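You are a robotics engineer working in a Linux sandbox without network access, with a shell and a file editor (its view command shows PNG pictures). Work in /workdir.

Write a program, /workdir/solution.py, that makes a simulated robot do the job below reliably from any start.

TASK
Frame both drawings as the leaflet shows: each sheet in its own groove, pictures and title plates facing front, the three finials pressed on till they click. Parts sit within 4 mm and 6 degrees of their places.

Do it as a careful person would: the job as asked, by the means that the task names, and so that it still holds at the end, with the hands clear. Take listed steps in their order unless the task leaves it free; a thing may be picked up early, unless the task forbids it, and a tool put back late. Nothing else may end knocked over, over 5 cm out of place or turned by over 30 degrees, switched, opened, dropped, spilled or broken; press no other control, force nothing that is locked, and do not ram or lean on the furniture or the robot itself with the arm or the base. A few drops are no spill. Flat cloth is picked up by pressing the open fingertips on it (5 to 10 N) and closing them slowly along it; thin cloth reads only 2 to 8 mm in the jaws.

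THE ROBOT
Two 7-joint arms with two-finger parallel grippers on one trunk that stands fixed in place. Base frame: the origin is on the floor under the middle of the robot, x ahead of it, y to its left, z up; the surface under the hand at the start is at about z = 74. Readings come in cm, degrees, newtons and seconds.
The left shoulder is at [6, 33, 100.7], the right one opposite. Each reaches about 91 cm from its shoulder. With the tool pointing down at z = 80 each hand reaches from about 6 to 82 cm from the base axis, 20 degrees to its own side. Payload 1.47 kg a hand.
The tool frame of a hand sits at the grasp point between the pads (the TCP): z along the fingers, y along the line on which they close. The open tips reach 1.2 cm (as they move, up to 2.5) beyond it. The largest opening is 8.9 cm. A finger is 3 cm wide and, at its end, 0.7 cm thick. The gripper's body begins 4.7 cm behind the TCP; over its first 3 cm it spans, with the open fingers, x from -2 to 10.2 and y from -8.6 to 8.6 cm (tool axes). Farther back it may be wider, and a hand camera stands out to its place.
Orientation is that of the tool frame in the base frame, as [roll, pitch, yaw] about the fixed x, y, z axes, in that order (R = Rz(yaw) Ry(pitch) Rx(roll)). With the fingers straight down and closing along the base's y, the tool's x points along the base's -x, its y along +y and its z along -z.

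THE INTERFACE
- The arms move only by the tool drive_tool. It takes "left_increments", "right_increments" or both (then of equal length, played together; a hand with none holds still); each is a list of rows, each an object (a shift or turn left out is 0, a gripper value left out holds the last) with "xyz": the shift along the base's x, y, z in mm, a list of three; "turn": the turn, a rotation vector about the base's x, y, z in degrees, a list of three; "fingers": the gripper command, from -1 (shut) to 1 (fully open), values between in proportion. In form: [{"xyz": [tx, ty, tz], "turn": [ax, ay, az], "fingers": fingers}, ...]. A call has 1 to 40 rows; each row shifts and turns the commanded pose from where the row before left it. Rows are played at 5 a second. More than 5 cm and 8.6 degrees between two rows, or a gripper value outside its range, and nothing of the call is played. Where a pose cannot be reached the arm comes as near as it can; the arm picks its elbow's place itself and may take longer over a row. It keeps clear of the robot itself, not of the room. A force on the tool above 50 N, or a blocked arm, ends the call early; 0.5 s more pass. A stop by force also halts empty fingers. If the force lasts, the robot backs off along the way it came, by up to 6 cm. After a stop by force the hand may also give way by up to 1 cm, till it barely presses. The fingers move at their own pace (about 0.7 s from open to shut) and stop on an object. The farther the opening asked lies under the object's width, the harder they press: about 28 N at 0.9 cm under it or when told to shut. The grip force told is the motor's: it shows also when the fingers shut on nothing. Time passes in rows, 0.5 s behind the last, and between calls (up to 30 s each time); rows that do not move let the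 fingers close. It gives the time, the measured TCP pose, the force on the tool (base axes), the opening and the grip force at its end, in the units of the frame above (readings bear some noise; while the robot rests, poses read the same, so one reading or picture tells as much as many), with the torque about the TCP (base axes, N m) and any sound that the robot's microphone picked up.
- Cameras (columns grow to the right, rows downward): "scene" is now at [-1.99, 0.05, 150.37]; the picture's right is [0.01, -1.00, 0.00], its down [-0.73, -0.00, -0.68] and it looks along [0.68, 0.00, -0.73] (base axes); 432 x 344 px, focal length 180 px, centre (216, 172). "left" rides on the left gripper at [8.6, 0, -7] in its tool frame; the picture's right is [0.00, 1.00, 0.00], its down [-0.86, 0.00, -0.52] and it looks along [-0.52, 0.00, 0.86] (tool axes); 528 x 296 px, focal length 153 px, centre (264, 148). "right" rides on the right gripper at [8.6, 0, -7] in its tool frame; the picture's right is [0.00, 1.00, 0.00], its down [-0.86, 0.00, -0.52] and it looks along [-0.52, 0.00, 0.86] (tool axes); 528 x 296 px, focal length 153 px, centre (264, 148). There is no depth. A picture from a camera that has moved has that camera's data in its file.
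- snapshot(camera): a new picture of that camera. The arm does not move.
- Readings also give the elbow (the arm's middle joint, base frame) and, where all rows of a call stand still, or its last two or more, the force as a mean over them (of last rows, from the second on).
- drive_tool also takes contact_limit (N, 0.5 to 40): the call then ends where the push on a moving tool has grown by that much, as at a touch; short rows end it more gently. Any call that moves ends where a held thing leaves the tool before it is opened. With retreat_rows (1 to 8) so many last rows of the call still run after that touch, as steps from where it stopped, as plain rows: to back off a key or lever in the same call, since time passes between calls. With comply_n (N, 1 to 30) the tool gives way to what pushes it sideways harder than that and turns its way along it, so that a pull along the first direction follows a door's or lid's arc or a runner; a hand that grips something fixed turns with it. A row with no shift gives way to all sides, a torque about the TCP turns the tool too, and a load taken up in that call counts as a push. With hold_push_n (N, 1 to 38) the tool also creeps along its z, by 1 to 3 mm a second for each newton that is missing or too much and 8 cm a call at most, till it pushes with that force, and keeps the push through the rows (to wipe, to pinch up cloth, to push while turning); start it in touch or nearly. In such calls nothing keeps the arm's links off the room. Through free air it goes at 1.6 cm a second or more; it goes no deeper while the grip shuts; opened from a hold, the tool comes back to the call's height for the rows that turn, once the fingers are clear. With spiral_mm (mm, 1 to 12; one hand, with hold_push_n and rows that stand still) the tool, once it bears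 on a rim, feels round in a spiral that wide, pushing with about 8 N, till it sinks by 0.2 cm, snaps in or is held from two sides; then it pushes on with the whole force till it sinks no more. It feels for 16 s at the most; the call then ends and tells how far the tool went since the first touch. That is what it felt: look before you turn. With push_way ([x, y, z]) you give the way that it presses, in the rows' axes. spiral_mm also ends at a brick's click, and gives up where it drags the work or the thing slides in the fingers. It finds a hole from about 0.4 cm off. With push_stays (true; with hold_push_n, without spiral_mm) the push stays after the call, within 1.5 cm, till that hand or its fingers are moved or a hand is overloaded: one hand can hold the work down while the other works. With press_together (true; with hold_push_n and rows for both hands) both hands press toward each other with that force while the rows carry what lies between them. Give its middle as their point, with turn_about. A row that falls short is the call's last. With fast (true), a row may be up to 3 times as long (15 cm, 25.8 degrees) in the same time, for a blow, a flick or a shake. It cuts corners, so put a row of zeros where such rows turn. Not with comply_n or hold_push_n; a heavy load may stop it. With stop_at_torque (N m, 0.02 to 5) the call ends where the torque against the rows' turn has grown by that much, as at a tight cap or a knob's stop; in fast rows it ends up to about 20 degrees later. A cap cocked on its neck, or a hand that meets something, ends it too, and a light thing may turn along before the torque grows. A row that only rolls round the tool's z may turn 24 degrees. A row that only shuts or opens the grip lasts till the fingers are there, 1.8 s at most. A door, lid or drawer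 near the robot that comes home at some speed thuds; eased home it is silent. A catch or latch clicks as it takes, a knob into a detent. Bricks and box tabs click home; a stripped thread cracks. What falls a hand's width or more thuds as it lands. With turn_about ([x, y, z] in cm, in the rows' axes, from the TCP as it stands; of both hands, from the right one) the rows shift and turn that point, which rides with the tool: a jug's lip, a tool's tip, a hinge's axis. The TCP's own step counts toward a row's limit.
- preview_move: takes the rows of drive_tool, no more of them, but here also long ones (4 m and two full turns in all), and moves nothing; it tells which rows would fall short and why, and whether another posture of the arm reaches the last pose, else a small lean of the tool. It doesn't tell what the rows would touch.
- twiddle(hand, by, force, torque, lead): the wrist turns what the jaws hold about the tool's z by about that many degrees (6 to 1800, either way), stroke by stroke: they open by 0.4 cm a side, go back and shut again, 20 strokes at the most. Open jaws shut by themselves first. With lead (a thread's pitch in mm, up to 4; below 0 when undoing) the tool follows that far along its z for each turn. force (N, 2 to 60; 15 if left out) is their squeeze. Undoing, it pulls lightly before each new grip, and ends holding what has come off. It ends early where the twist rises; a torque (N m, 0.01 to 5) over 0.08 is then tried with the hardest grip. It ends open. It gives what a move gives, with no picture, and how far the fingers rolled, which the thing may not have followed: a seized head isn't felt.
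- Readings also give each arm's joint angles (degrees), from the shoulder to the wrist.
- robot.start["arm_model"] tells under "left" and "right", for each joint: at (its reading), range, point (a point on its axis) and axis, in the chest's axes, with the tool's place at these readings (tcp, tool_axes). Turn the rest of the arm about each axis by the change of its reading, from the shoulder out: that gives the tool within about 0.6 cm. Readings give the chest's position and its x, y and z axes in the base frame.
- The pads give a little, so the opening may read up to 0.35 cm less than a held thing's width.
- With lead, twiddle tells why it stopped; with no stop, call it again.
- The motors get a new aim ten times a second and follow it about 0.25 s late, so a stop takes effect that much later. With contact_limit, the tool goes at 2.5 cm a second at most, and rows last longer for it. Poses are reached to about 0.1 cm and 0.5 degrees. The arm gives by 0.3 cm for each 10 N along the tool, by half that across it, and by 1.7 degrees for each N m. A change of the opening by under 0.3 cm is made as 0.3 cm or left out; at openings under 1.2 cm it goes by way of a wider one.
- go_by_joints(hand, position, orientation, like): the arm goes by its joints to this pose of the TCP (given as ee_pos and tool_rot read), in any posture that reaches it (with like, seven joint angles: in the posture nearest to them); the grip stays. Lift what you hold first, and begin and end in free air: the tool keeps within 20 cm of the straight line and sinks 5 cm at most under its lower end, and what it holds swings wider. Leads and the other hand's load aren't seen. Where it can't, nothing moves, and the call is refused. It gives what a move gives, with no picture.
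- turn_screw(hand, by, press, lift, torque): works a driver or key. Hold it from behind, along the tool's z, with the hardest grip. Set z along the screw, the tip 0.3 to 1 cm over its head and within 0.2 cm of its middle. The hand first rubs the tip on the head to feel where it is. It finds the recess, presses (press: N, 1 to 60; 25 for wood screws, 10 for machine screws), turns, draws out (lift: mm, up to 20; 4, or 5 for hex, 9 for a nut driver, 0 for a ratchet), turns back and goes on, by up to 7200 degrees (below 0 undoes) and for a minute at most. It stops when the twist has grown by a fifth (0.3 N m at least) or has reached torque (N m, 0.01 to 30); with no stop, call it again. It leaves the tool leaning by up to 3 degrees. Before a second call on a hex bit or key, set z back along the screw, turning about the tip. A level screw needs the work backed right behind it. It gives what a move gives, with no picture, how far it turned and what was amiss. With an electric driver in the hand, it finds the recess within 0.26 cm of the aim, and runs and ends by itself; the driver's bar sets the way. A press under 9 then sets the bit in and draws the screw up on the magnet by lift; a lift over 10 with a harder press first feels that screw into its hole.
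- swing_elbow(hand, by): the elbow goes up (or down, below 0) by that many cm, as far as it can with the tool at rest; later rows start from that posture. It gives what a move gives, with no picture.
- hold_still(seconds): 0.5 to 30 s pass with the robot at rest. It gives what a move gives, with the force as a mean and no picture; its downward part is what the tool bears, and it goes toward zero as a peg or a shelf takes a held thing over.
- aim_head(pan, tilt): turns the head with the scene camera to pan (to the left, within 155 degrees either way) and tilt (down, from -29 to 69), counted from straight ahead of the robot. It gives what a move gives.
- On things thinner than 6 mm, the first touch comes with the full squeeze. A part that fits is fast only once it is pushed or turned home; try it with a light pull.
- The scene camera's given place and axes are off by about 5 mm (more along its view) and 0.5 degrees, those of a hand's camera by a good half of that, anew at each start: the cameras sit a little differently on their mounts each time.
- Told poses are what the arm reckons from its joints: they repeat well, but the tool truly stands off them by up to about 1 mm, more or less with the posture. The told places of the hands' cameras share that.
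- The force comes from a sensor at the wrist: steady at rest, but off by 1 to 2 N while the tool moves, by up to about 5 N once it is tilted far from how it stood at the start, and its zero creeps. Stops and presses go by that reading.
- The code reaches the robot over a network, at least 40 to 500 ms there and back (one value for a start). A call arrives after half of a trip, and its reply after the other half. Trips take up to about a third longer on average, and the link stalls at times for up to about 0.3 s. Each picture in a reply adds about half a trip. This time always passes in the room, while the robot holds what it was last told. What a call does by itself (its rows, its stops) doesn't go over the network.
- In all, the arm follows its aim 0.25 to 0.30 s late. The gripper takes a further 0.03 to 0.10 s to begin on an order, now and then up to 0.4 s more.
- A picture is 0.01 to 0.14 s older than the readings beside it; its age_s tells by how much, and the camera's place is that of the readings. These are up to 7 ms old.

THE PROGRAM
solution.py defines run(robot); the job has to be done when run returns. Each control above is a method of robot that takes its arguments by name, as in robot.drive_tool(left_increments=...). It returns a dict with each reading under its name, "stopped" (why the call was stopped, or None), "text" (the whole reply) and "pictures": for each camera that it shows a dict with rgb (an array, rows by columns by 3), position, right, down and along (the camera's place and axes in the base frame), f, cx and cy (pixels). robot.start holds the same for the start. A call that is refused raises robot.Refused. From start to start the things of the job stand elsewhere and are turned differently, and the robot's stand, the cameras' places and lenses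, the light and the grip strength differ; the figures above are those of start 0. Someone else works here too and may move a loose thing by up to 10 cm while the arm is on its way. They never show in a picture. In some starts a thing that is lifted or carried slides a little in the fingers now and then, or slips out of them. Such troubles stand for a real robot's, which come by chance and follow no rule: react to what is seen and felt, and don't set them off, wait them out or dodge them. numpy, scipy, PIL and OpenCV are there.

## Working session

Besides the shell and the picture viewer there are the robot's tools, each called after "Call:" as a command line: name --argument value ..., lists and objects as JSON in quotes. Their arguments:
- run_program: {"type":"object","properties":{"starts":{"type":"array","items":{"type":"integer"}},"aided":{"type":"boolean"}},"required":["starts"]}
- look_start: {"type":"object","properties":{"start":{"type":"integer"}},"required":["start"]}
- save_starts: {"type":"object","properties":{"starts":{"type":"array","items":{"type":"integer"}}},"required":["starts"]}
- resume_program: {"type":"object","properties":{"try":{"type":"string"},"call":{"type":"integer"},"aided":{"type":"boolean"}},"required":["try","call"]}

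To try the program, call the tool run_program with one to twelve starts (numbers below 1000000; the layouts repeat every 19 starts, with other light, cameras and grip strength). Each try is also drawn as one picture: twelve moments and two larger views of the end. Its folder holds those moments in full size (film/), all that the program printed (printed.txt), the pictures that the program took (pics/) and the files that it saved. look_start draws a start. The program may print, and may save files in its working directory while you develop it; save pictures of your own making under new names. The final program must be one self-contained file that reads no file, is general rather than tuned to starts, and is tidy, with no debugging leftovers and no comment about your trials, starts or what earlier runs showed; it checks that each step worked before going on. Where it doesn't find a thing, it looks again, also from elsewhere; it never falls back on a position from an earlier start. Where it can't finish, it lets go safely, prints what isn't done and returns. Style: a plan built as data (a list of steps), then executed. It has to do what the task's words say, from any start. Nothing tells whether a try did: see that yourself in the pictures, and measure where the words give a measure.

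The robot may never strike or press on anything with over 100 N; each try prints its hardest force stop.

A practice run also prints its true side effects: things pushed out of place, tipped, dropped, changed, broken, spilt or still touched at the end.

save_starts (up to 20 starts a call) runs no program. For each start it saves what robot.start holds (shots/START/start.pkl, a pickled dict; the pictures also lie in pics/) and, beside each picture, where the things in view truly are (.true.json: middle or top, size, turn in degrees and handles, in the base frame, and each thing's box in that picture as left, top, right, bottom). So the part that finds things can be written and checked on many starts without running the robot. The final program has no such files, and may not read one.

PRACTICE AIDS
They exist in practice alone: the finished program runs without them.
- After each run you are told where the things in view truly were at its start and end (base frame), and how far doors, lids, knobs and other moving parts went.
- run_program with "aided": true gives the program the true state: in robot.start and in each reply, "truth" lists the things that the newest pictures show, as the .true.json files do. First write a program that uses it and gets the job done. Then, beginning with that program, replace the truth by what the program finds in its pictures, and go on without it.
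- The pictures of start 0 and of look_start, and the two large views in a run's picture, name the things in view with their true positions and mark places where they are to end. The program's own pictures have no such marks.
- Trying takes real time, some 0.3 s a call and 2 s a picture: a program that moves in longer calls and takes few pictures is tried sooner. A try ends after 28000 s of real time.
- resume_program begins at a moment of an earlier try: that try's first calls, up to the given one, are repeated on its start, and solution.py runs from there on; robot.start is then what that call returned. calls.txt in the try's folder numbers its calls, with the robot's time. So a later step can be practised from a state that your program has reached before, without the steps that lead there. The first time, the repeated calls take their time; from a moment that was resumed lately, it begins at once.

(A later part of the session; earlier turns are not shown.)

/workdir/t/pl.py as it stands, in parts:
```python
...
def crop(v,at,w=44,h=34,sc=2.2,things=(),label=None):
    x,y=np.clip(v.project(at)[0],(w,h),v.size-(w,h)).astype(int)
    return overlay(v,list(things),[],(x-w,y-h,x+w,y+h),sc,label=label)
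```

Call:
run_program --starts '[119,120,121,122,123,124,125,126,127,128]'

```text
start 119: the program ran to its end; ended at 819 s after 496 calls; force stops 0; side effects: none; picture: runs/085_start119/film.png
truly, at the start (base frame, cm): frame plinth middle [57.9, 0.0, 75.2], turned 167.0 degrees; end post middle [64.0, 24.0, 82.9], turned -90.0 degrees; middle post middle [64.0, 18.2, 82.9], turned -90.0 degrees; end post middle [62.8, -28.6, 82.9], turned 94.0 degrees; glazing pane middle [60.5, 34.0, 81.1], turned -90.0 degrees; window mount middle [55.8, 34.0, 81.2], turned -90.0 degrees; pot study middle [51.5, 34.0, 81.1], turned -90.0 degrees; backing board middle [65.0, 34.0, 81.1], turned -90.0 degrees; gold title plate middle [51.5, 24.0, 76.4], turned -90.0 degrees; glazing pane middle [60.1, -38.9, 81.1], turned -86.0 degrees; window mount middle [55.5, -39.2, 81.2], turned -86.0 degrees; leaf study middle [51.1, -39.5, 81.1], turned -86.0 degrees; backing board middle [64.6, -38.5, 81.1], turned -86.0 degrees; silver title plate middle [50.4, -29.6, 76.4], turned -86.0 degrees; top rail middle [60.4, -22.9, 77.2], turned 4.0 degrees; finial middle [57.0, 24.0, 77.3], turned -90.0 degrees
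truly, at the end (base frame, cm): frame plinth middle [51.3, -2.5, 75.2], turned -91.0 degrees; end post middle [52.9, 9.7, 83.5], turned -91.0 degrees; middle post middle [52.7, -2.5, 83.5], turned -90.0 degrees; end post middle [52.6, -14.7, 83.5], turned 90.0 degrees; glazing pane middle [51.9, 3.5, 83.2], turned -91.0 degrees; window mount middle [52.5, 3.6, 83.2], turned -91.0 degrees; pot study middle [53.1, 3.6, 83.2], turned -91.0 degrees; gold title plate middle [48.3, 3.7, 76.8], turned -92.0 degrees; glazing pane middle [51.7, -8.6, 83.2], turned -91.0 degrees; window mount middle [52.4, -8.6, 83.2], turned -91.0 degrees; leaf study middle [53.0, -8.6, 83.2], turned -91.0 degrees; silver title plate middle [48.1, -8.5, 76.8], turned -91.0 degrees; top rail middle [52.8, -2.6, 90.6], turned -91.0 degrees; finial middle [52.9, 9.7, 92.7], turned -121.0 degrees
The frame is built.
calls 496 views 108 cpu 68

start 120: the program ran to its end; ended at 1038 s after 531 calls; force stops 0; side effects: none; picture: runs/085_start120/film.png
truly, at the start (base frame, cm): frame plinth middle [65.2, 1.4, 75.2], turned -150.0 degrees; end post middle [69.0, 29.0, 82.9], turned -90.0 degrees; middle post middle [69.0, 23.2, 82.9], turned -90.0 degrees; end post middle [69.0, -23.0, 82.9], turned 90.0 degrees; glazing pane middle [65.5, 39.0, 81.1], turned -90.0 degrees; window mount middle [60.8, 39.0, 81.2], turned -90.0 degrees; pot study middle [56.5, 39.0, 81.1], turned -90.0 degrees; backing board middle [70.0, 39.0, 81.1], turned -90.0 degrees; gold title plate middle [56.5, 29.0, 76.4], turned -90.0 degrees; glazing pane middle [65.5, -33.0, 81.1], turned -90.0 degrees; window mount middle [60.8, -33.0, 81.2], turned -90.0 degrees; leaf study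 middle [56.5, -33.0, 81.1], turned -90.0 degrees; backing board middle [70.0, -33.0, 81.1], turned -90.0 degrees; silver title plate middle [56.5, -23.0, 76.4], turned -90.0 degrees; top rail middle [67.0, -17.1, 77.2], turned 0.0 degrees; finial middle [60.1, 28.0, 76.7], turned 89.0 degrees
truly, at the end (base frame, cm): frame plinth middle [54.1, 2.9, 75.2], turned -91.0 degrees; end post middle [55.7, 15.1, 83.5], turned -92.0 degrees; middle post middle [55.5, 2.9, 83.5], turned -92.0 degrees; end post middle [55.3, -9.3, 83.5], turned 90.0 degrees; glazing pane middle [54.7, 8.9, 83.2], turned -91.0 degrees; window mount middle [55.3, 8.9, 83.2], turned -91.0 degrees; pot study middle [55.9, 8.9, 83.2], turned -91.0 degrees; gold title plate middle [51.0, 9.0, 76.8], turned -91.0 degrees; glazing pane middle [54.5, -3.2, 83.2], turned -91.0 degrees; window mount middle [55.1, -3.2, 83.2], turned -91.0 degrees; leaf study middle [55.7, -3.2, 83.2], turned -91.0 degrees; silver title plate middle [51.0, -3.1, 76.8], turned -90.0 degrees; top rail middle [55.5, 2.9, 90.6], turned -91.0 degrees
set the plinth ready: the plinth could not be gripped
The frame is built.
calls 531 views 112 cpu 93

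start 121: the program ran to its end; ended at 755 s after 484 calls; force stops 0; side effects: none; picture: runs/085_start121/film.png
truly, at the start (base frame, cm): frame plinth middle [57.2, -3.0, 75.2], turned -26.0 degrees; end post middle [64.0, 24.0, 82.9], turned -90.0 degrees; middle post middle [64.0, 18.2, 82.9], turned -90.0 degrees; end post middle [63.3, -31.7, 82.9], turned 87.0 degrees; glazing pane middle [60.5, 34.0, 81.1], turned -90.0 degrees; window mount middle [55.8, 34.0, 81.2], turned -90.0 degrees; pot study middle [51.5, 34.0, 81.1], turned -90.0 degrees; backing board middle [65.0, 34.0, 81.1], turned -90.0 degrees; gold title plate middle [51.5, 24.0, 76.4], turned -90.0 degrees; glazing pane middle [59.3, -41.5, 81.1], turned -93.0 degrees; window mount middle [54.6, -41.2, 81.2], turned -93.0 degrees; leaf study middle [50.3, -41.0, 81.1], turned -93.0 degrees; backing board middle [63.8, -41.7, 81.1], turned -93.0 degrees; silver title plate middle [50.8, -31.0, 76.4], turned -93.0 degrees; top rail middle [61.6, -25.7, 77.2], turned -3.0 degrees; finial middle [57.0, 24.0, 77.3], turned -90.0 degrees
truly, at the end (base frame, cm): frame plinth middle [51.1, -3.7, 75.2], turned -88.0 degrees; end post middle [52.2, 8.6, 83.5], turned -88.0 degrees; middle post middle [52.5, -3.6, 83.5], turned -89.0 degrees; end post middle [52.9, -15.8, 83.5], turned 91.0 degrees; glazing pane middle [51.4, 2.4, 83.2], turned -88.0 degrees; window mount middle [52.1, 2.4, 83.2], turned -88.0 degrees; pot study middle [52.7, 2.4, 83.2], turned -88.0 degrees; gold title plate middle [47.9, 2.3, 76.8], turned -88.0 degrees; glazing pane middle [51.7, -9.7, 83.2], turned -88.0 degrees; window mount middle [52.4, -9.8, 83.2], turned -88.0 degrees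; leaf study middle [53.0, -9.8, 83.2], turned -88.0 degrees; silver title plate middle [48.1, -9.8, 76.8], turned -88.0 degrees; top rail middle [52.6, -3.6, 90.6], turned -88.0 degrees; finial middle [52.2, 8.6, 92.7], turned -133.0 degrees; right frame board middle [61.1, -35.6, 75.3], turned -93.0 degrees
The frame is built.
calls 484 views 106 cpu 67

start 122: the program ran to its end; ended at 788 s after 485 calls; force stops 0; side effects: none; picture: runs/085_start122/film.png
truly, at the start (base frame, cm): frame plinth middle [68.9, -17.1, 75.2], turned -3.0 degrees; end post middle [74.0, 19.0, 82.9], turned -90.0 degrees; middle post middle [74.0, 13.2, 82.9], turned -90.0 degrees; end post middle [74.0, -33.0, 82.9], turned 90.0 degrees; glazing pane middle [70.5, 29.0, 81.1], turned -90.0 degrees; window mount middle [65.8, 29.0, 81.2], turned -90.0 degrees; pot study middle [61.5, 29.0, 81.1], turned -90.0 degrees; backing board middle [75.0, 29.0, 81.1], turned -90.0 degrees; gold title plate middle [61.5, 19.0, 76.4], turned -90.0 degrees; glazing pane middle [70.5, -43.0, 81.1], turned -90.0 degrees; window mount middle [65.8, -43.0, 81.2], turned -90.0 degrees; leaf study middle [61.5, -43.0, 81.1], turned -90.0 degrees; backing board middle [75.0, -43.0, 81.1], turned -90.0 degrees; silver title plate middle [61.5, -33.0, 76.4], turned -90.0 degrees; top rail middle [72.0, -27.1, 77.2], turned 0.0 degrees; finial middle [67.0, 19.0, 77.3], turned -90.0 degrees
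truly, at the end (base frame, cm): frame plinth middle [54.0, -7.1, 75.2], turned -89.0 degrees; end post middle [55.3, 5.2, 83.5], turned -89.0 degrees; middle post middle [55.5, -7.0, 83.5], turned -90.0 degrees; end post middle [55.6, -19.2, 83.5], turned 91.0 degrees; glazing pane middle [54.5, -0.9, 83.2], turned -90.0 degrees; window mount middle [55.1, -0.9, 83.2], turned -89.0 degrees; pot study middle [55.7, -0.9, 83.2], turned -90.0 degrees; gold title plate middle [50.8, -1.0, 76.8], turned -90.0 degrees; glazing pane middle [54.6, -13.1, 83.2], turned -90.0 degrees; window mount middle [55.2, -13.1, 83.2], turned -90.0 degrees; leaf study middle [55.8, -13.1, 83.2], turned -90.0 degrees; silver title plate middle [51.0, -13.3, 76.8], turned -89.0 degrees; top rail middle [55.5, -7.1, 90.6], turned -90.0 degrees; finial middle [55.3, 5.2, 92.7], turned -125.0 degrees; finial middle [55.6, -19.2, 92.7], turned -90.0 degrees
The frame is built.
calls 485 views 106 cpu 74

start 123: the program ran to its end; ended at 818 s after 505 calls; force stops 0; side effects: none; picture: runs/085_start123/film.png
truly, at the start (base frame, cm): frame plinth middle [61.3, 0.5, 75.2], turned -178.0 degrees; end post middle [68.4, 24.0, 82.9], turned -92.0 degrees; middle post middle [68.2, 18.2, 82.9], turned -92.0 degrees; end post middle [61.6, -45.2, 82.5], turned -78.0 degrees; glazing pane middle [65.4, 34.1, 81.1], turned -92.0 degrees; window mount middle [60.7, 34.3, 81.2], turned -92.0 degrees; pot study middle [56.4, 34.5, 81.1], turned -92.0 degrees; backing board middle [69.9, 33.9, 81.1], turned -92.0 degrees; gold title plate middle [56.0, 24.5, 76.4], turned -92.0 degrees; glazing pane middle [65.5, -38.0, 81.1], turned -90.0 degrees; window mount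 middle [61.0, -37.9, 81.2], turned -90.0 degrees; leaf study middle [56.5, -38.0, 81.1], turned -90.0 degrees; backing board middle [70.0, -38.0, 81.1], turned -90.0 degrees; silver title plate middle [56.5, -28.0, 76.4], turned -90.0 degrees; top rail middle [67.0, -22.1, 77.2], turned 0.0 degrees; finial middle [61.6, 22.3, 76.7], turned -37.0 degrees
truly, at the end (base frame, cm): frame plinth middle [54.0, -2.0, 75.2], turned -91.0 degrees; end post middle [55.8, 10.1, 83.5], turned -91.0 degrees; middle post middle [55.5, -2.1, 83.5], turned -91.0 degrees; end post middle [55.2, -14.3, 83.5], turned 88.0 degrees; glazing pane middle [54.7, 4.0, 83.2], turned -92.0 degrees; window mount middle [55.3, 4.0, 83.2], turned -92.0 degrees; pot study middle [55.9, 4.0, 83.2], turned -92.0 degrees; gold title plate middle [51.0, 4.2, 76.8], turned -92.0 degrees; glazing pane middle [54.4, -8.1, 83.2], turned -91.0 degrees; window mount middle [55.0, -8.2, 83.2], turned -91.0 degrees; leaf study middle [55.6, -8.2, 83.2], turned -91.0 degrees; silver title plate middle [50.7, -8.0, 76.8], turned -91.0 degrees; top rail middle [55.5, -2.1, 90.6], turned -91.0 degrees; finial middle [55.8, 10.1, 92.7], turned -73.0 degrees; finial middle [55.5, -2.1, 92.7], turned -107.0 degrees; finial middle [55.2, -14.3, 92.7], turned -76.0 degrees
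The frame is built.
calls 505 views 110 cpu 90

start 124: the program ran to its end; ended at 1041 s after 549 calls; force stops 0; side effects: none; picture: runs/085_start124/film.png
truly, at the start (base frame, cm): frame plinth middle [66.5, 3.8, 75.2], turned 101.0 degrees; end post middle [68.6, 30.5, 82.9], turned -91.0 degrees; middle post middle [68.6, 24.7, 82.9], turned -91.0 degrees; end post middle [69.0, -23.0, 82.9], turned 90.0 degrees; glazing pane middle [65.3, 40.6, 81.1], turned -91.0 degrees; window mount middle [60.6, 40.7, 81.2], turned -91.0 degrees; pot study middle [56.3, 40.7, 81.1], turned -91.0 degrees; backing board middle [69.8, 40.5, 81.1], turned -91.0 degrees; gold title plate middle [56.1, 30.7, 76.4], turned -91.0 degrees; glazing pane middle [65.5, -33.0, 81.1], turned -90.0 degrees; window mount middle [60.8, -33.0, 81.2], turned -90.0 degrees; leaf study middle [56.5, -33.0, 81.1], turned -90.0 degrees; backing board middle [70.0, -33.0, 81.1], turned -90.0 degrees; silver title plate middle [56.5, -23.0, 76.4], turned -90.0 degrees; top rail middle [67.0, -17.1, 77.2], turned 0.0 degrees; finial middle [63.0, 30.2, 76.7], turned -9.0 degrees
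truly, at the end (base frame, cm): frame plinth middle [54.0, 3.8, 75.2], turned -93.0 degrees; end post middle [56.1, 15.9, 83.5], turned -93.0 degrees; middle post middle [55.4, 3.7, 83.5], turned -93.0 degrees; end post middle [54.8, -8.5, 83.5], turned 87.0 degrees; glazing pane middle [54.8, 9.8, 83.2], turned -93.0 degrees; window mount middle [55.4, 9.8, 83.2], turned -93.0 degrees; pot study middle [56.1, 9.7, 83.2], turned -93.0 degrees; gold title plate middle [51.2, 10.0, 76.8], turned -93.0 degrees; glazing pane middle [54.2, -2.4, 83.2], turned -93.0 degrees; window mount middle [54.8, -2.4, 83.2], turned -93.0 degrees; leaf study middle [55.4, -2.4, 83.2], turned -93.0 degrees; silver title plate middle [50.5, -2.1, 76.8], turned -93.0 degrees; top rail middle [55.4, 3.7, 90.6], turned -93.0 degrees; finial middle [54.8, -8.5, 92.7], turned -53.0 degrees
set the plinth ready: the plinth is not where it was
The frame is built.
calls 549 views 119 cpu 420

start 125: the program ran to its end; ended at 777 s after 488 calls; force stops 0; side effects: none; picture: runs/085_start125/film.png
truly, at the start (base frame, cm): frame plinth middle [65.9, 0.1, 75.2], turned -152.0 degrees; end post middle [68.0, 28.2, 82.9], turned -94.0 degrees; middle post middle [67.6, 22.5, 82.9], turned -94.0 degrees; end post middle [69.0, -23.0, 82.9], turned 90.0 degrees; glazing pane middle [65.1, 38.5, 81.1], turned -94.0 degrees; window mount middle [60.8, 38.7, 81.2], turned -94.0 degrees; pot study middle [56.2, 39.0, 81.1], turned -94.0 degrees; backing board middle [69.6, 38.2, 81.1], turned -94.0 degrees; gold title plate middle [55.5, 29.1, 76.4], turned -94.0 degrees; glazing pane middle [65.5, -33.0, 81.1], turned -90.0 degrees; window mount middle [60.8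, -33.0, 81.2], turned -90.0 degrees; leaf study middle [56.5, -33.0, 81.1], turned -90.0 degrees; backing board middle [70.0, -33.0, 81.1], turned -90.0 degrees; silver title plate middle [56.5, -23.0, 76.4], turned -90.0 degrees; top rail middle [67.0, -17.1, 77.2], turned 0.0 degrees; finial middle [61.4, 31.0, 76.7], turned 28.0 degrees
truly, at the end (base frame, cm): frame plinth middle [53.9, 2.9, 75.2], turned -94.0 degrees; end post middle [56.3, 15.0, 83.5], turned -95.0 degrees; middle post middle [55.4, 2.8, 83.5], turned -94.0 degrees; end post middle [54.4, -9.4, 83.5], turned 85.0 degrees; glazing pane middle [54.9, 8.9, 83.2], turned -94.0 degrees; window mount middle [55.5, 8.9, 83.2], turned -94.0 degrees; pot study middle [56.1, 8.9, 83.2], turned -94.0 degrees; gold title plate middle [51.3, 9.2, 76.8], turned -95.0 degrees; glazing pane middle [54.0, -3.2, 83.2], turned -94.0 degrees; window mount middle [54.6, -3.3, 83.2], turned -94.0 degrees; leaf study middle [55.2, -3.3, 83.2], turned -94.0 degrees; silver title plate middle [50.3, -2.9, 76.8], turned -94.0 degrees; top rail middle [55.3, 2.8, 90.6], turned -94.0 degrees
The frame is built.
calls 488 views 108 cpu 85

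start 126: the program ran to its end; ended at 1166 s after 634 calls; force stops 0; side effects: none; picture: runs/085_start126/film.png
truly, at the start (base frame, cm): frame plinth middle [59.9, 6.3, 75.2], turned 3.0 degrees; end post middle [64.0, 24.0, 82.9], turned -90.0 degrees; middle post middle [64.0, 18.2, 82.9], turned -90.0 degrees; end post middle [64.1, -30.1, 82.9], turned 91.0 degrees; glazing pane middle [60.5, 34.0, 81.1], turned -90.0 degrees; window mount middle [55.8, 34.0, 81.2], turned -90.0 degrees; pot study middle [51.5, 34.0, 81.1], turned -90.0 degrees; backing board middle [65.0, 34.0, 81.1], turned -90.0 degrees; gold title plate middle [51.5, 24.0, 76.4], turned -90.0 degrees; glazing pane middle [60.8, -40.2, 81.1], turned -89.0 degrees; window mount middle [56.1, -40.3, 81.2], turned -89.0 degrees; leaf study middle [51.8, -40.3, 81.1], turned -89.0 degrees; backing board middle [65.3, -40.1, 81.1], turned -89.0 degrees; silver title plate middle [51.6, -30.3, 76.4], turned -89.0 degrees; top rail middle [62.0, -24.2, 77.2], turned 1.0 degrees; finial middle [57.0, 24.0, 77.3], turned -90.0 degrees
truly, at the end (base frame, cm): frame plinth middle [51.8, -3.2, 75.2], turned -86.0 degrees; end post middle [52.4, 9.1, 83.5], turned -86.0 degrees; middle post middle [53.3, -3.1, 83.5], turned -86.0 degrees; end post middle [54.1, -15.2, 83.5], turned 93.0 degrees; glazing pane middle [51.9, 2.9, 83.2], turned -86.0 degrees; window mount middle [52.5, 3.0, 83.2], turned -86.0 degrees; pot study middle [53.1, 3.1, 83.2], turned -86.0 degrees; gold title plate middle [48.3, 2.8, 76.8], turned -86.0 degrees; glazing pane middle [52.7, -9.2, 83.2], turned -86.0 degrees; window mount middle [53.4, -9.2, 83.2], turned -86.0 degrees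; leaf study middle [54.0, -9.1, 83.2], turned -86.0 degrees; silver title plate middle [49.2, -9.4, 76.8], turned -86.0 degrees; top rail middle [53.3, -3.1, 90.6], turned -86.0 degrees; finial middle [52.4, 9.1, 92.7], turned -138.0 degrees; finial middle [53.3, -3.1, 92.7], turned -87.0 degrees; finial middle [54.1, -15.2, 92.7], turned -86.0 degrees
set the plinth ready: the plinth is not where it was
set the plinth ready: the plinth is not where it was
fit the left backing: the left hand lost what it held
fit the right mount: the right mount does not go in
The frame is built.
calls 634 views 133 cpu 106

start 127: the program ran to its end; ended at 1335 s after 706 calls; force stops 0; side effects: none; picture: runs/085_start127/film.png
truly, at the start (base frame, cm): frame plinth middle [57.0, 4.3, 75.2], turned -8.0 degrees; end post middle [64.0, 24.0, 82.9], turned -90.0 degrees; middle post middle [64.0, 18.2, 82.9], turned -90.0 degrees; end post middle [64.0, -28.0, 82.9], turned 90.0 degrees; glazing pane middle [60.5, 34.0, 81.1], turned -90.0 degrees; window mount middle [55.8, 34.0, 81.2], turned -90.0 degrees; pot study middle [51.5, 34.0, 81.1], turned -90.0 degrees; backing board middle [65.0, 34.0, 81.1], turned -90.0 degrees; gold title plate middle [51.5, 24.0, 76.4], turned -90.0 degrees; glazing pane middle [60.5, -38.0, 81.1], turned -90.0 degrees; window mount middle [55.8, -38.0, 81.2], turned -90.0 degrees; leaf study middle [51.5, -38.0, 81.1], turned -90.0 degrees; backing board middle [65.0, -38.0, 81.1], turned -90.0 degrees; silver title plate middle [51.5, -28.0, 76.4], turned -90.0 degrees; top rail middle [62.0, -22.1, 77.2], turned 0.0 degrees; finial middle [56.7, 22.6, 76.7], turned 49.0 degrees
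truly, at the end (base frame, cm): frame plinth middle [52.1, -2.1, 75.2], turned -86.0 degrees; end post middle [52.7, 10.1, 83.5], turned -86.0 degrees; middle post middle [53.5, -2.0, 83.5], turned -86.0 degrees; end post middle [54.3, -14.2, 83.5], turned 94.0 degrees; glazing pane middle [52.2, 4.0, 83.2], turned -86.0 degrees; window mount middle [52.8, 4.0, 83.2], turned -86.0 degrees; pot study middle [53.4, 4.1, 83.2], turned -86.0 degrees; gold title plate middle [48.5, 3.8, 76.8], turned -87.0 degrees; glazing pane middle [53.0, -8.1, 83.2], turned -86.0 degrees; window mount middle [53.5, -8.1, 83.2], turned -86.0 degrees; leaf study middle [54.2, -8.1, 83.2], turned -86.0 degrees; silver title plate middle [49.3, -8.4, 76.8], turned -86.0 degrees; top rail middle [53.4, -2.0, 90.6], turned -86.0 degrees; finial middle [53.5, -2.0, 92.7], turned -12.0 degrees; finial middle [54.3, -14.2, 92.7], turned -85.0 degrees
fit the left finial: the left finial cannot be taken as it lies
fit the right title plate: the left hand fell short of [49. -8. 97.]
fit the right title plate: the left hand lost what it held
fit the right title plate: the right title plate could not be gripped
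fit the right title plate: the right hand lost what it held
The frame is built.
calls 706 views 155 cpu 387

start 128: the program ran to its end; ended at 943 s after 517 calls; force stops 0; side effects: none; picture: runs/085_start128/film.png
truly, at the start (base frame, cm): frame plinth middle [59.7, -3.0, 75.2], turned 8.0 degrees; end post middle [63.3, 24.7, 82.9], turned -93.0 degrees; middle post middle [63.0, 18.9, 82.9], turned -93.0 degrees; end post middle [62.7, -28.5, 82.9], turned 94.0 degrees; glazing pane middle [60.4, 34.9, 81.1], turned -93.0 degrees; window mount middle [55.7, 35.2, 81.2], turned -93.0 degrees; pot study middle [51.4, 35.4, 81.1], turned -93.0 degrees; backing board middle [64.9, 34.6, 81.1], turned -93.0 degrees; gold title plate middle [50.8, 25.5, 76.4], turned -93.0 degrees; glazing pane middle [60.0, -38.8, 81.1], turned -86.0 degrees; window mount middle [55.3, -39.1, 81.2], turned -86.0 degrees; leaf study middle [51.0, -39.4, 81.1], turned -86.0 degrees; backing board middle [64.4, -38.4, 81.1], turned -86.0 degrees; silver title plate middle [50.3, -29.4, 76.4], turned -86.0 degrees; top rail middle [60.3, -22.8, 77.2], turned 4.0 degrees; finial middle [58.0, 23.9, 76.7], turned -136.0 degrees
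truly, at the end (base frame, cm): frame plinth middle [51.1, -1.9, 75.2], turned -87.0 degrees; end post middle [51.9, 10.3, 83.5], turned -87.0 degrees; middle post middle [52.5, -1.9, 83.5], turned -89.0 degrees; end post middle [53.1, -14.0, 83.5], turned 92.0 degrees; glazing pane middle [51.3, 4.2, 83.2], turned -87.0 degrees; window mount middle [51.9, 4.2, 83.2], turned -87.0 degrees; pot study middle [52.5, 4.2, 83.2], turned -87.0 degrees; gold title plate middle [47.7, 4.0, 76.8], turned -87.0 degrees; glazing pane middle [51.9, -8.0, 83.2], turned -87.0 degrees; window mount middle [52.5, -8.0, 83.2], turned -87.0 degrees; leaf study middle [53.1, -8.0, 83.2], turned -87.0 degrees; silver title plate middle [48.2, -8.1, 76.8], turned -87.0 degrees; top rail middle [52.5, -1.8, 90.6], turned -87.0 degrees; finial middle [51.9, 10.3, 92.7], turned 98.0 degrees; finial middle [52.5, -1.9, 92.7], turned -87.0 degrees; finial middle [53.1, -14.0, 92.7], turned -71.0 degrees
set the plinth ready: the plinth is not where it was
The frame is built.
calls 517 views 114 cpu 246
```

View /workdir/runs/085_start127/film.png

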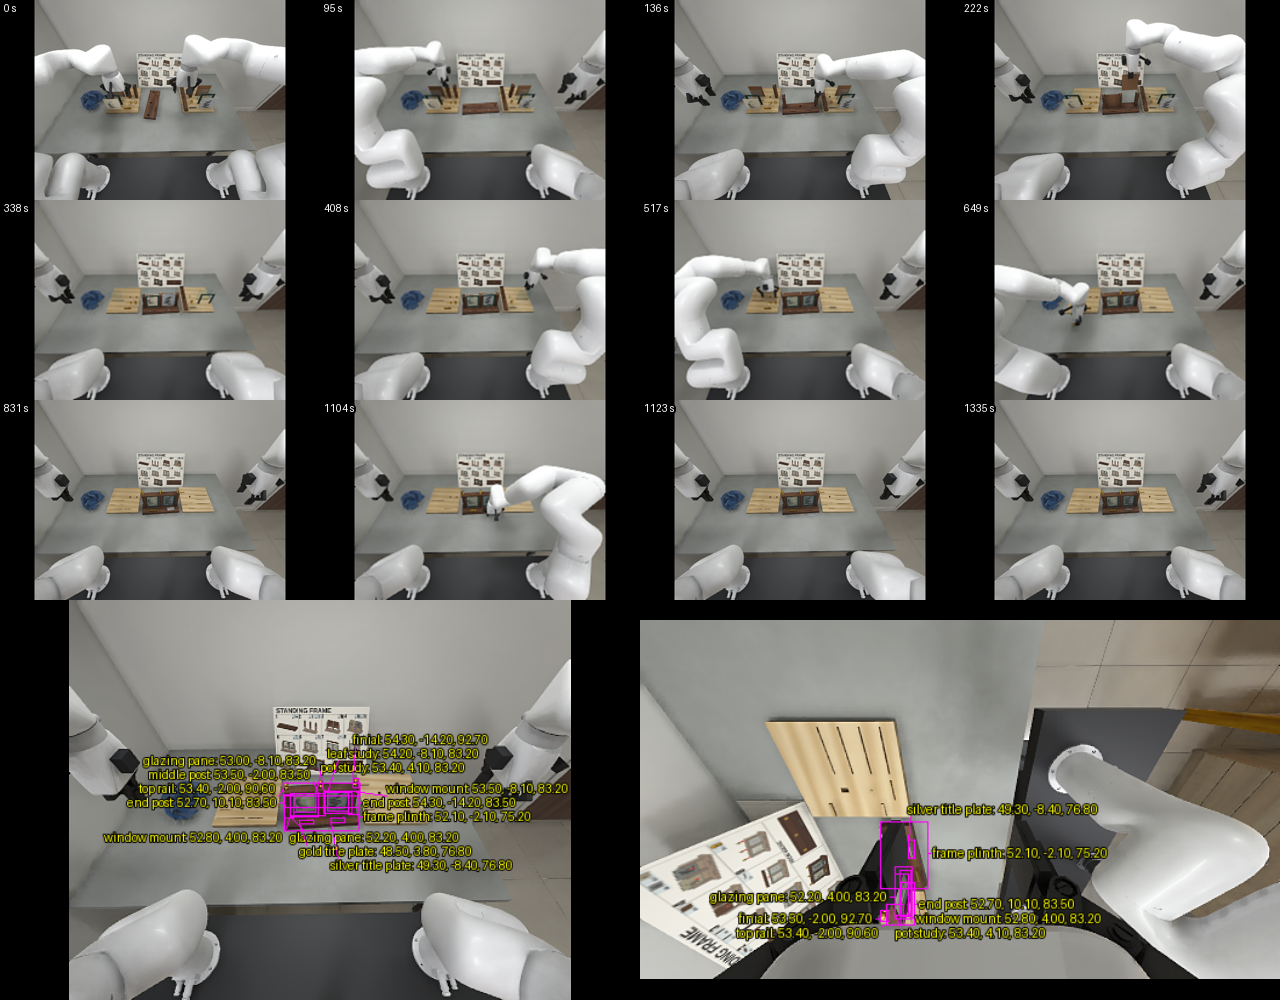

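```bash
cd /workdir && ls runs/085_start127 | head -20 && ls runs/085_start127/film && cat sl.sh lg.sh && grep -n "STEP\|FAILED\| !" runs/085_start127/log.txt | tail -32
```

```text
calls.txt
film
film.png
log.txt
pics
printed.txt
solution.py
start.pkl
state_c0.pkl
state_c117.pkl
state_c139.pkl
state_c163.pkl
state_c187.pkl
state_c211.pkl
state_c235.pkl
state_c260.pkl
state_c285.pkl
state_c309.pkl
state_c33.pkl
state_c330.pkl
00_0s.png
01_95s.png
02_136s.png
03_222s.png
04_338s.png
05_408s.png
06_517s.png
07_649s.png
08_831s.png
09_1104s.png
10_1123s.png
11_1335s.png
# short log of sheet recoveries
for r in "$@"; do for d in /workdir/runs/$r*; do echo "== $d"; grep -v '^   c\|best_way_round\|resemblance\|find_stand\|anchor\|stripes\|presence\|^calls\|choose_carry F\|best_lift\|measure\|REGAIN\|^STEP' $d/log.txt | awk '/^ hunt/{h=$0;next} /^ inspect/{if(h)print h; h=""} {print}' | sed 's/ \[[0-9.]*s\]//; s/  */ /g; s/\(left\|right\) \(drawing\|backing\|mount\|pane\|title plate\|finial\) //' | cut -c1-110 | head -${N:-30}; done; done
# short log of a run: lg.sh 040 [n]
grep -v '^   c\|best_way_round\|resemblance\|find_stand\|anchor\|stripes\|best_lift\|presence\|measure\|choose_carry F\| drag \|REGAIN\|^calls\|^STEP' /workdir/runs/$1*/log.txt | awk '/^ hunt/{h=$0;next} /^ inspect/{if(h)print h; h=""} {print}' | sed 's/ \[[0-9.]*s\]//; s/  */ /g; s/\(left\|right\) \(drawing\|backing\|mount\|pane\|title plate\|finial\) //' | cut -c1-130 | head -${2:-40}
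1:STEP find the kit c0
51:STEP set the plinth ready c33
65:STEP fit the left post c44
100:STEP fit the right post c69
134:STEP fit the middle post c93
168:STEP fit the left backing c117
201:STEP fit the right backing c139
235:STEP fit the left drawing c163
269:STEP fit the right drawing c187
303:STEP fit the left mount c211
337:STEP fit the right mount c235
372:STEP fit the left pane c260
407:STEP fit the right pane c285
441:STEP fit the top rail c309
473:STEP fit the right finial c330
517:STEP fit the left finial c361
527:FAILED fit the left finial
528:STEP fit the middle finial c371
571:STEP fit the left finial c402
635:STEP fit the left title plate c456
672:STEP fit the right title plate c483
704: !insert_plate: the left hand lost what it held
945:STEP take the hands clear c703
```

```bash
cd /workdir && cat > t/ends.py <<'E'
import sys,glob
from PIL import Image, ImageDraw
ds=sorted(glob.glob(f'/workdir/runs/{sys.argv[1]}_start*'))
W,H=420,280
out=Image.new('RGB',(W*3,H*((len(ds)+2)//3)))
for i,d in enumerate(ds):
    f=sorted(glob.glob(d+'/film/*.png'))[-1]
    im=Image.open(f).convert('RGB'); w,h=im.size
    c=im.crop((int(w*.5-w*.17),int(h*.50-w*.113),int(w*.5+w*.17),int(h*.50+w*.113))).resize((W,H),Image.LANCZOS)
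    ImageDraw.Draw(c).text((3,3),d.split('/')[-1],fill=(255,0,0))
    out.paste(c,((i%3)*W,(i//3)*H))
out.save(f'/workdir/tmp/ends_{sys.argv[1]}.png'); print(im.size)
E
python3 t/ends.py 085; sed -n 672,945p runs/085_start127/log.txt | grep -v '^   c\|best_way_round\|resemblance\|find_stand\|anchor\|stripes\|presence' | cut -c1-170 | head -70
```

```text
(640, 400)
STEP fit the right title plate c483
 choose_carry left cost 32.0 hold 0 w 5.6 cam -180 lean 22 -> -177 22 False [9.5s]
 REGAIN
  PREVIEW c497 n16 left hand would fall short: row 14, 15 (row 14: the arm would meet the robot's body; short by 1.8 cm and 3.0 degrees; another posture of the arm reache
 measure right title plate moved in tool [ 0.1  -0.04  0.25  0.02 -0.1   0.07] over seat [ 0.11  0.31 18.33  0.71 -0.04]  [0.5s]
 measure right title plate moved in tool [0.01 0.05 0.05 0.07 0.01 0.21] over seat [ 0.03 -0.09  2.02 -0.26 -0.04]  [0.4s]
 !insert_plate: the left hand lost what it held
 REGAIN
  PREVIEW c509 n18 left hand would fall short: row 16, 17 (row 16: the arm would meet the robot's body; short by 1.9 cm and 3.0 degrees; another posture of the arm reache
 hunt right title plate 0.98 [ 50.61 -10.1   76.57] up [-0.  1. -0.] [7.7s]
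 inspect right title plate True  [1.9s]
 choose_carry right cost 208.1 hold 20 w 5.6 cam -172 lean 45 -> -90 45 True [24.6s]
 REGAIN
 hunt right title plate 0.97 [ 50.86 -11.19  76.62] up [-0. -1. -0.] [8.3s]
 inspect right title plate True  [2.4s]
 choose_carry False [1.6s]
 best_slide left cost 53 press op 0.0 lean 45 by [-7.97  0.7   0.  ] [10.8s]
 drag [ 42.89 -10.5   76.62] 10 [11.1s]
  PREVIEW c587 n18 left hand would fall short: row 16, 17 (row 16: the arm would meet the robot's body; short by 1.5 cm and 3.0 degrees; another posture of the arm reache
 hunt right title plate 0.90 [ 46.64 -11.39  74.2 ] up [-0.  1. -0.] [8.1s]
 inspect right title plate True  [9.9s]
 choose_carry right cost 167.2 hold 10 w 5.6 cam -176 lean 0 -> -90 0 True [33.4s]
  PREVIEW c602 n21 right hand would fall short: row 19, 20 (row 19: the arm would meet the robot's body; short by 1.8 cm and 6.0 degrees; another posture of the arm reach
 REGAIN
  PREVIEW c617 n14 right hand would fall short: row 12, 13 (row 12: the arm would meet the robot's body; short by 2.0 cm and 4.0 degrees; another posture of the arm reach
 hunt right title plate 0.96 [ 46.56 -11.33  74.16] up [ 0.  1. -0.] [7.7s]
 inspect right title plate True  [2.6s]
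 choose_carry right cost 163.8 hold 10 w 5.6 cam -176 lean 0 -> -90 0 True [32.8s]
 inspect right title plate True  [1.6s]
 choose_carry right cost 89.3 hold 20 w 5.6 cam -90 lean 45 -> -176 45 False [19.8s]
 measure right title plate moved in tool [-0.06  0.04  0.03 -0.04 -0.13 -0.05] over seat [-0.16 -0.54  4.18  0.1  -0.06]  [0.4s]
 measure right title plate moved in tool [ 0.03  0.    0.   -0.02  0.11 -0.02] over seat [-0.16  0.16  1.98  0.04  0.05]  [0.4s]
 insert_plate right title plate height 0.46 gap 1.51 [0.6s]
 seated right title plate share 0.97 len 23 off [ 0.03 -0.2   0.13] 0.4
DONE fit the right title plate
STEP take the hands clear c703
```

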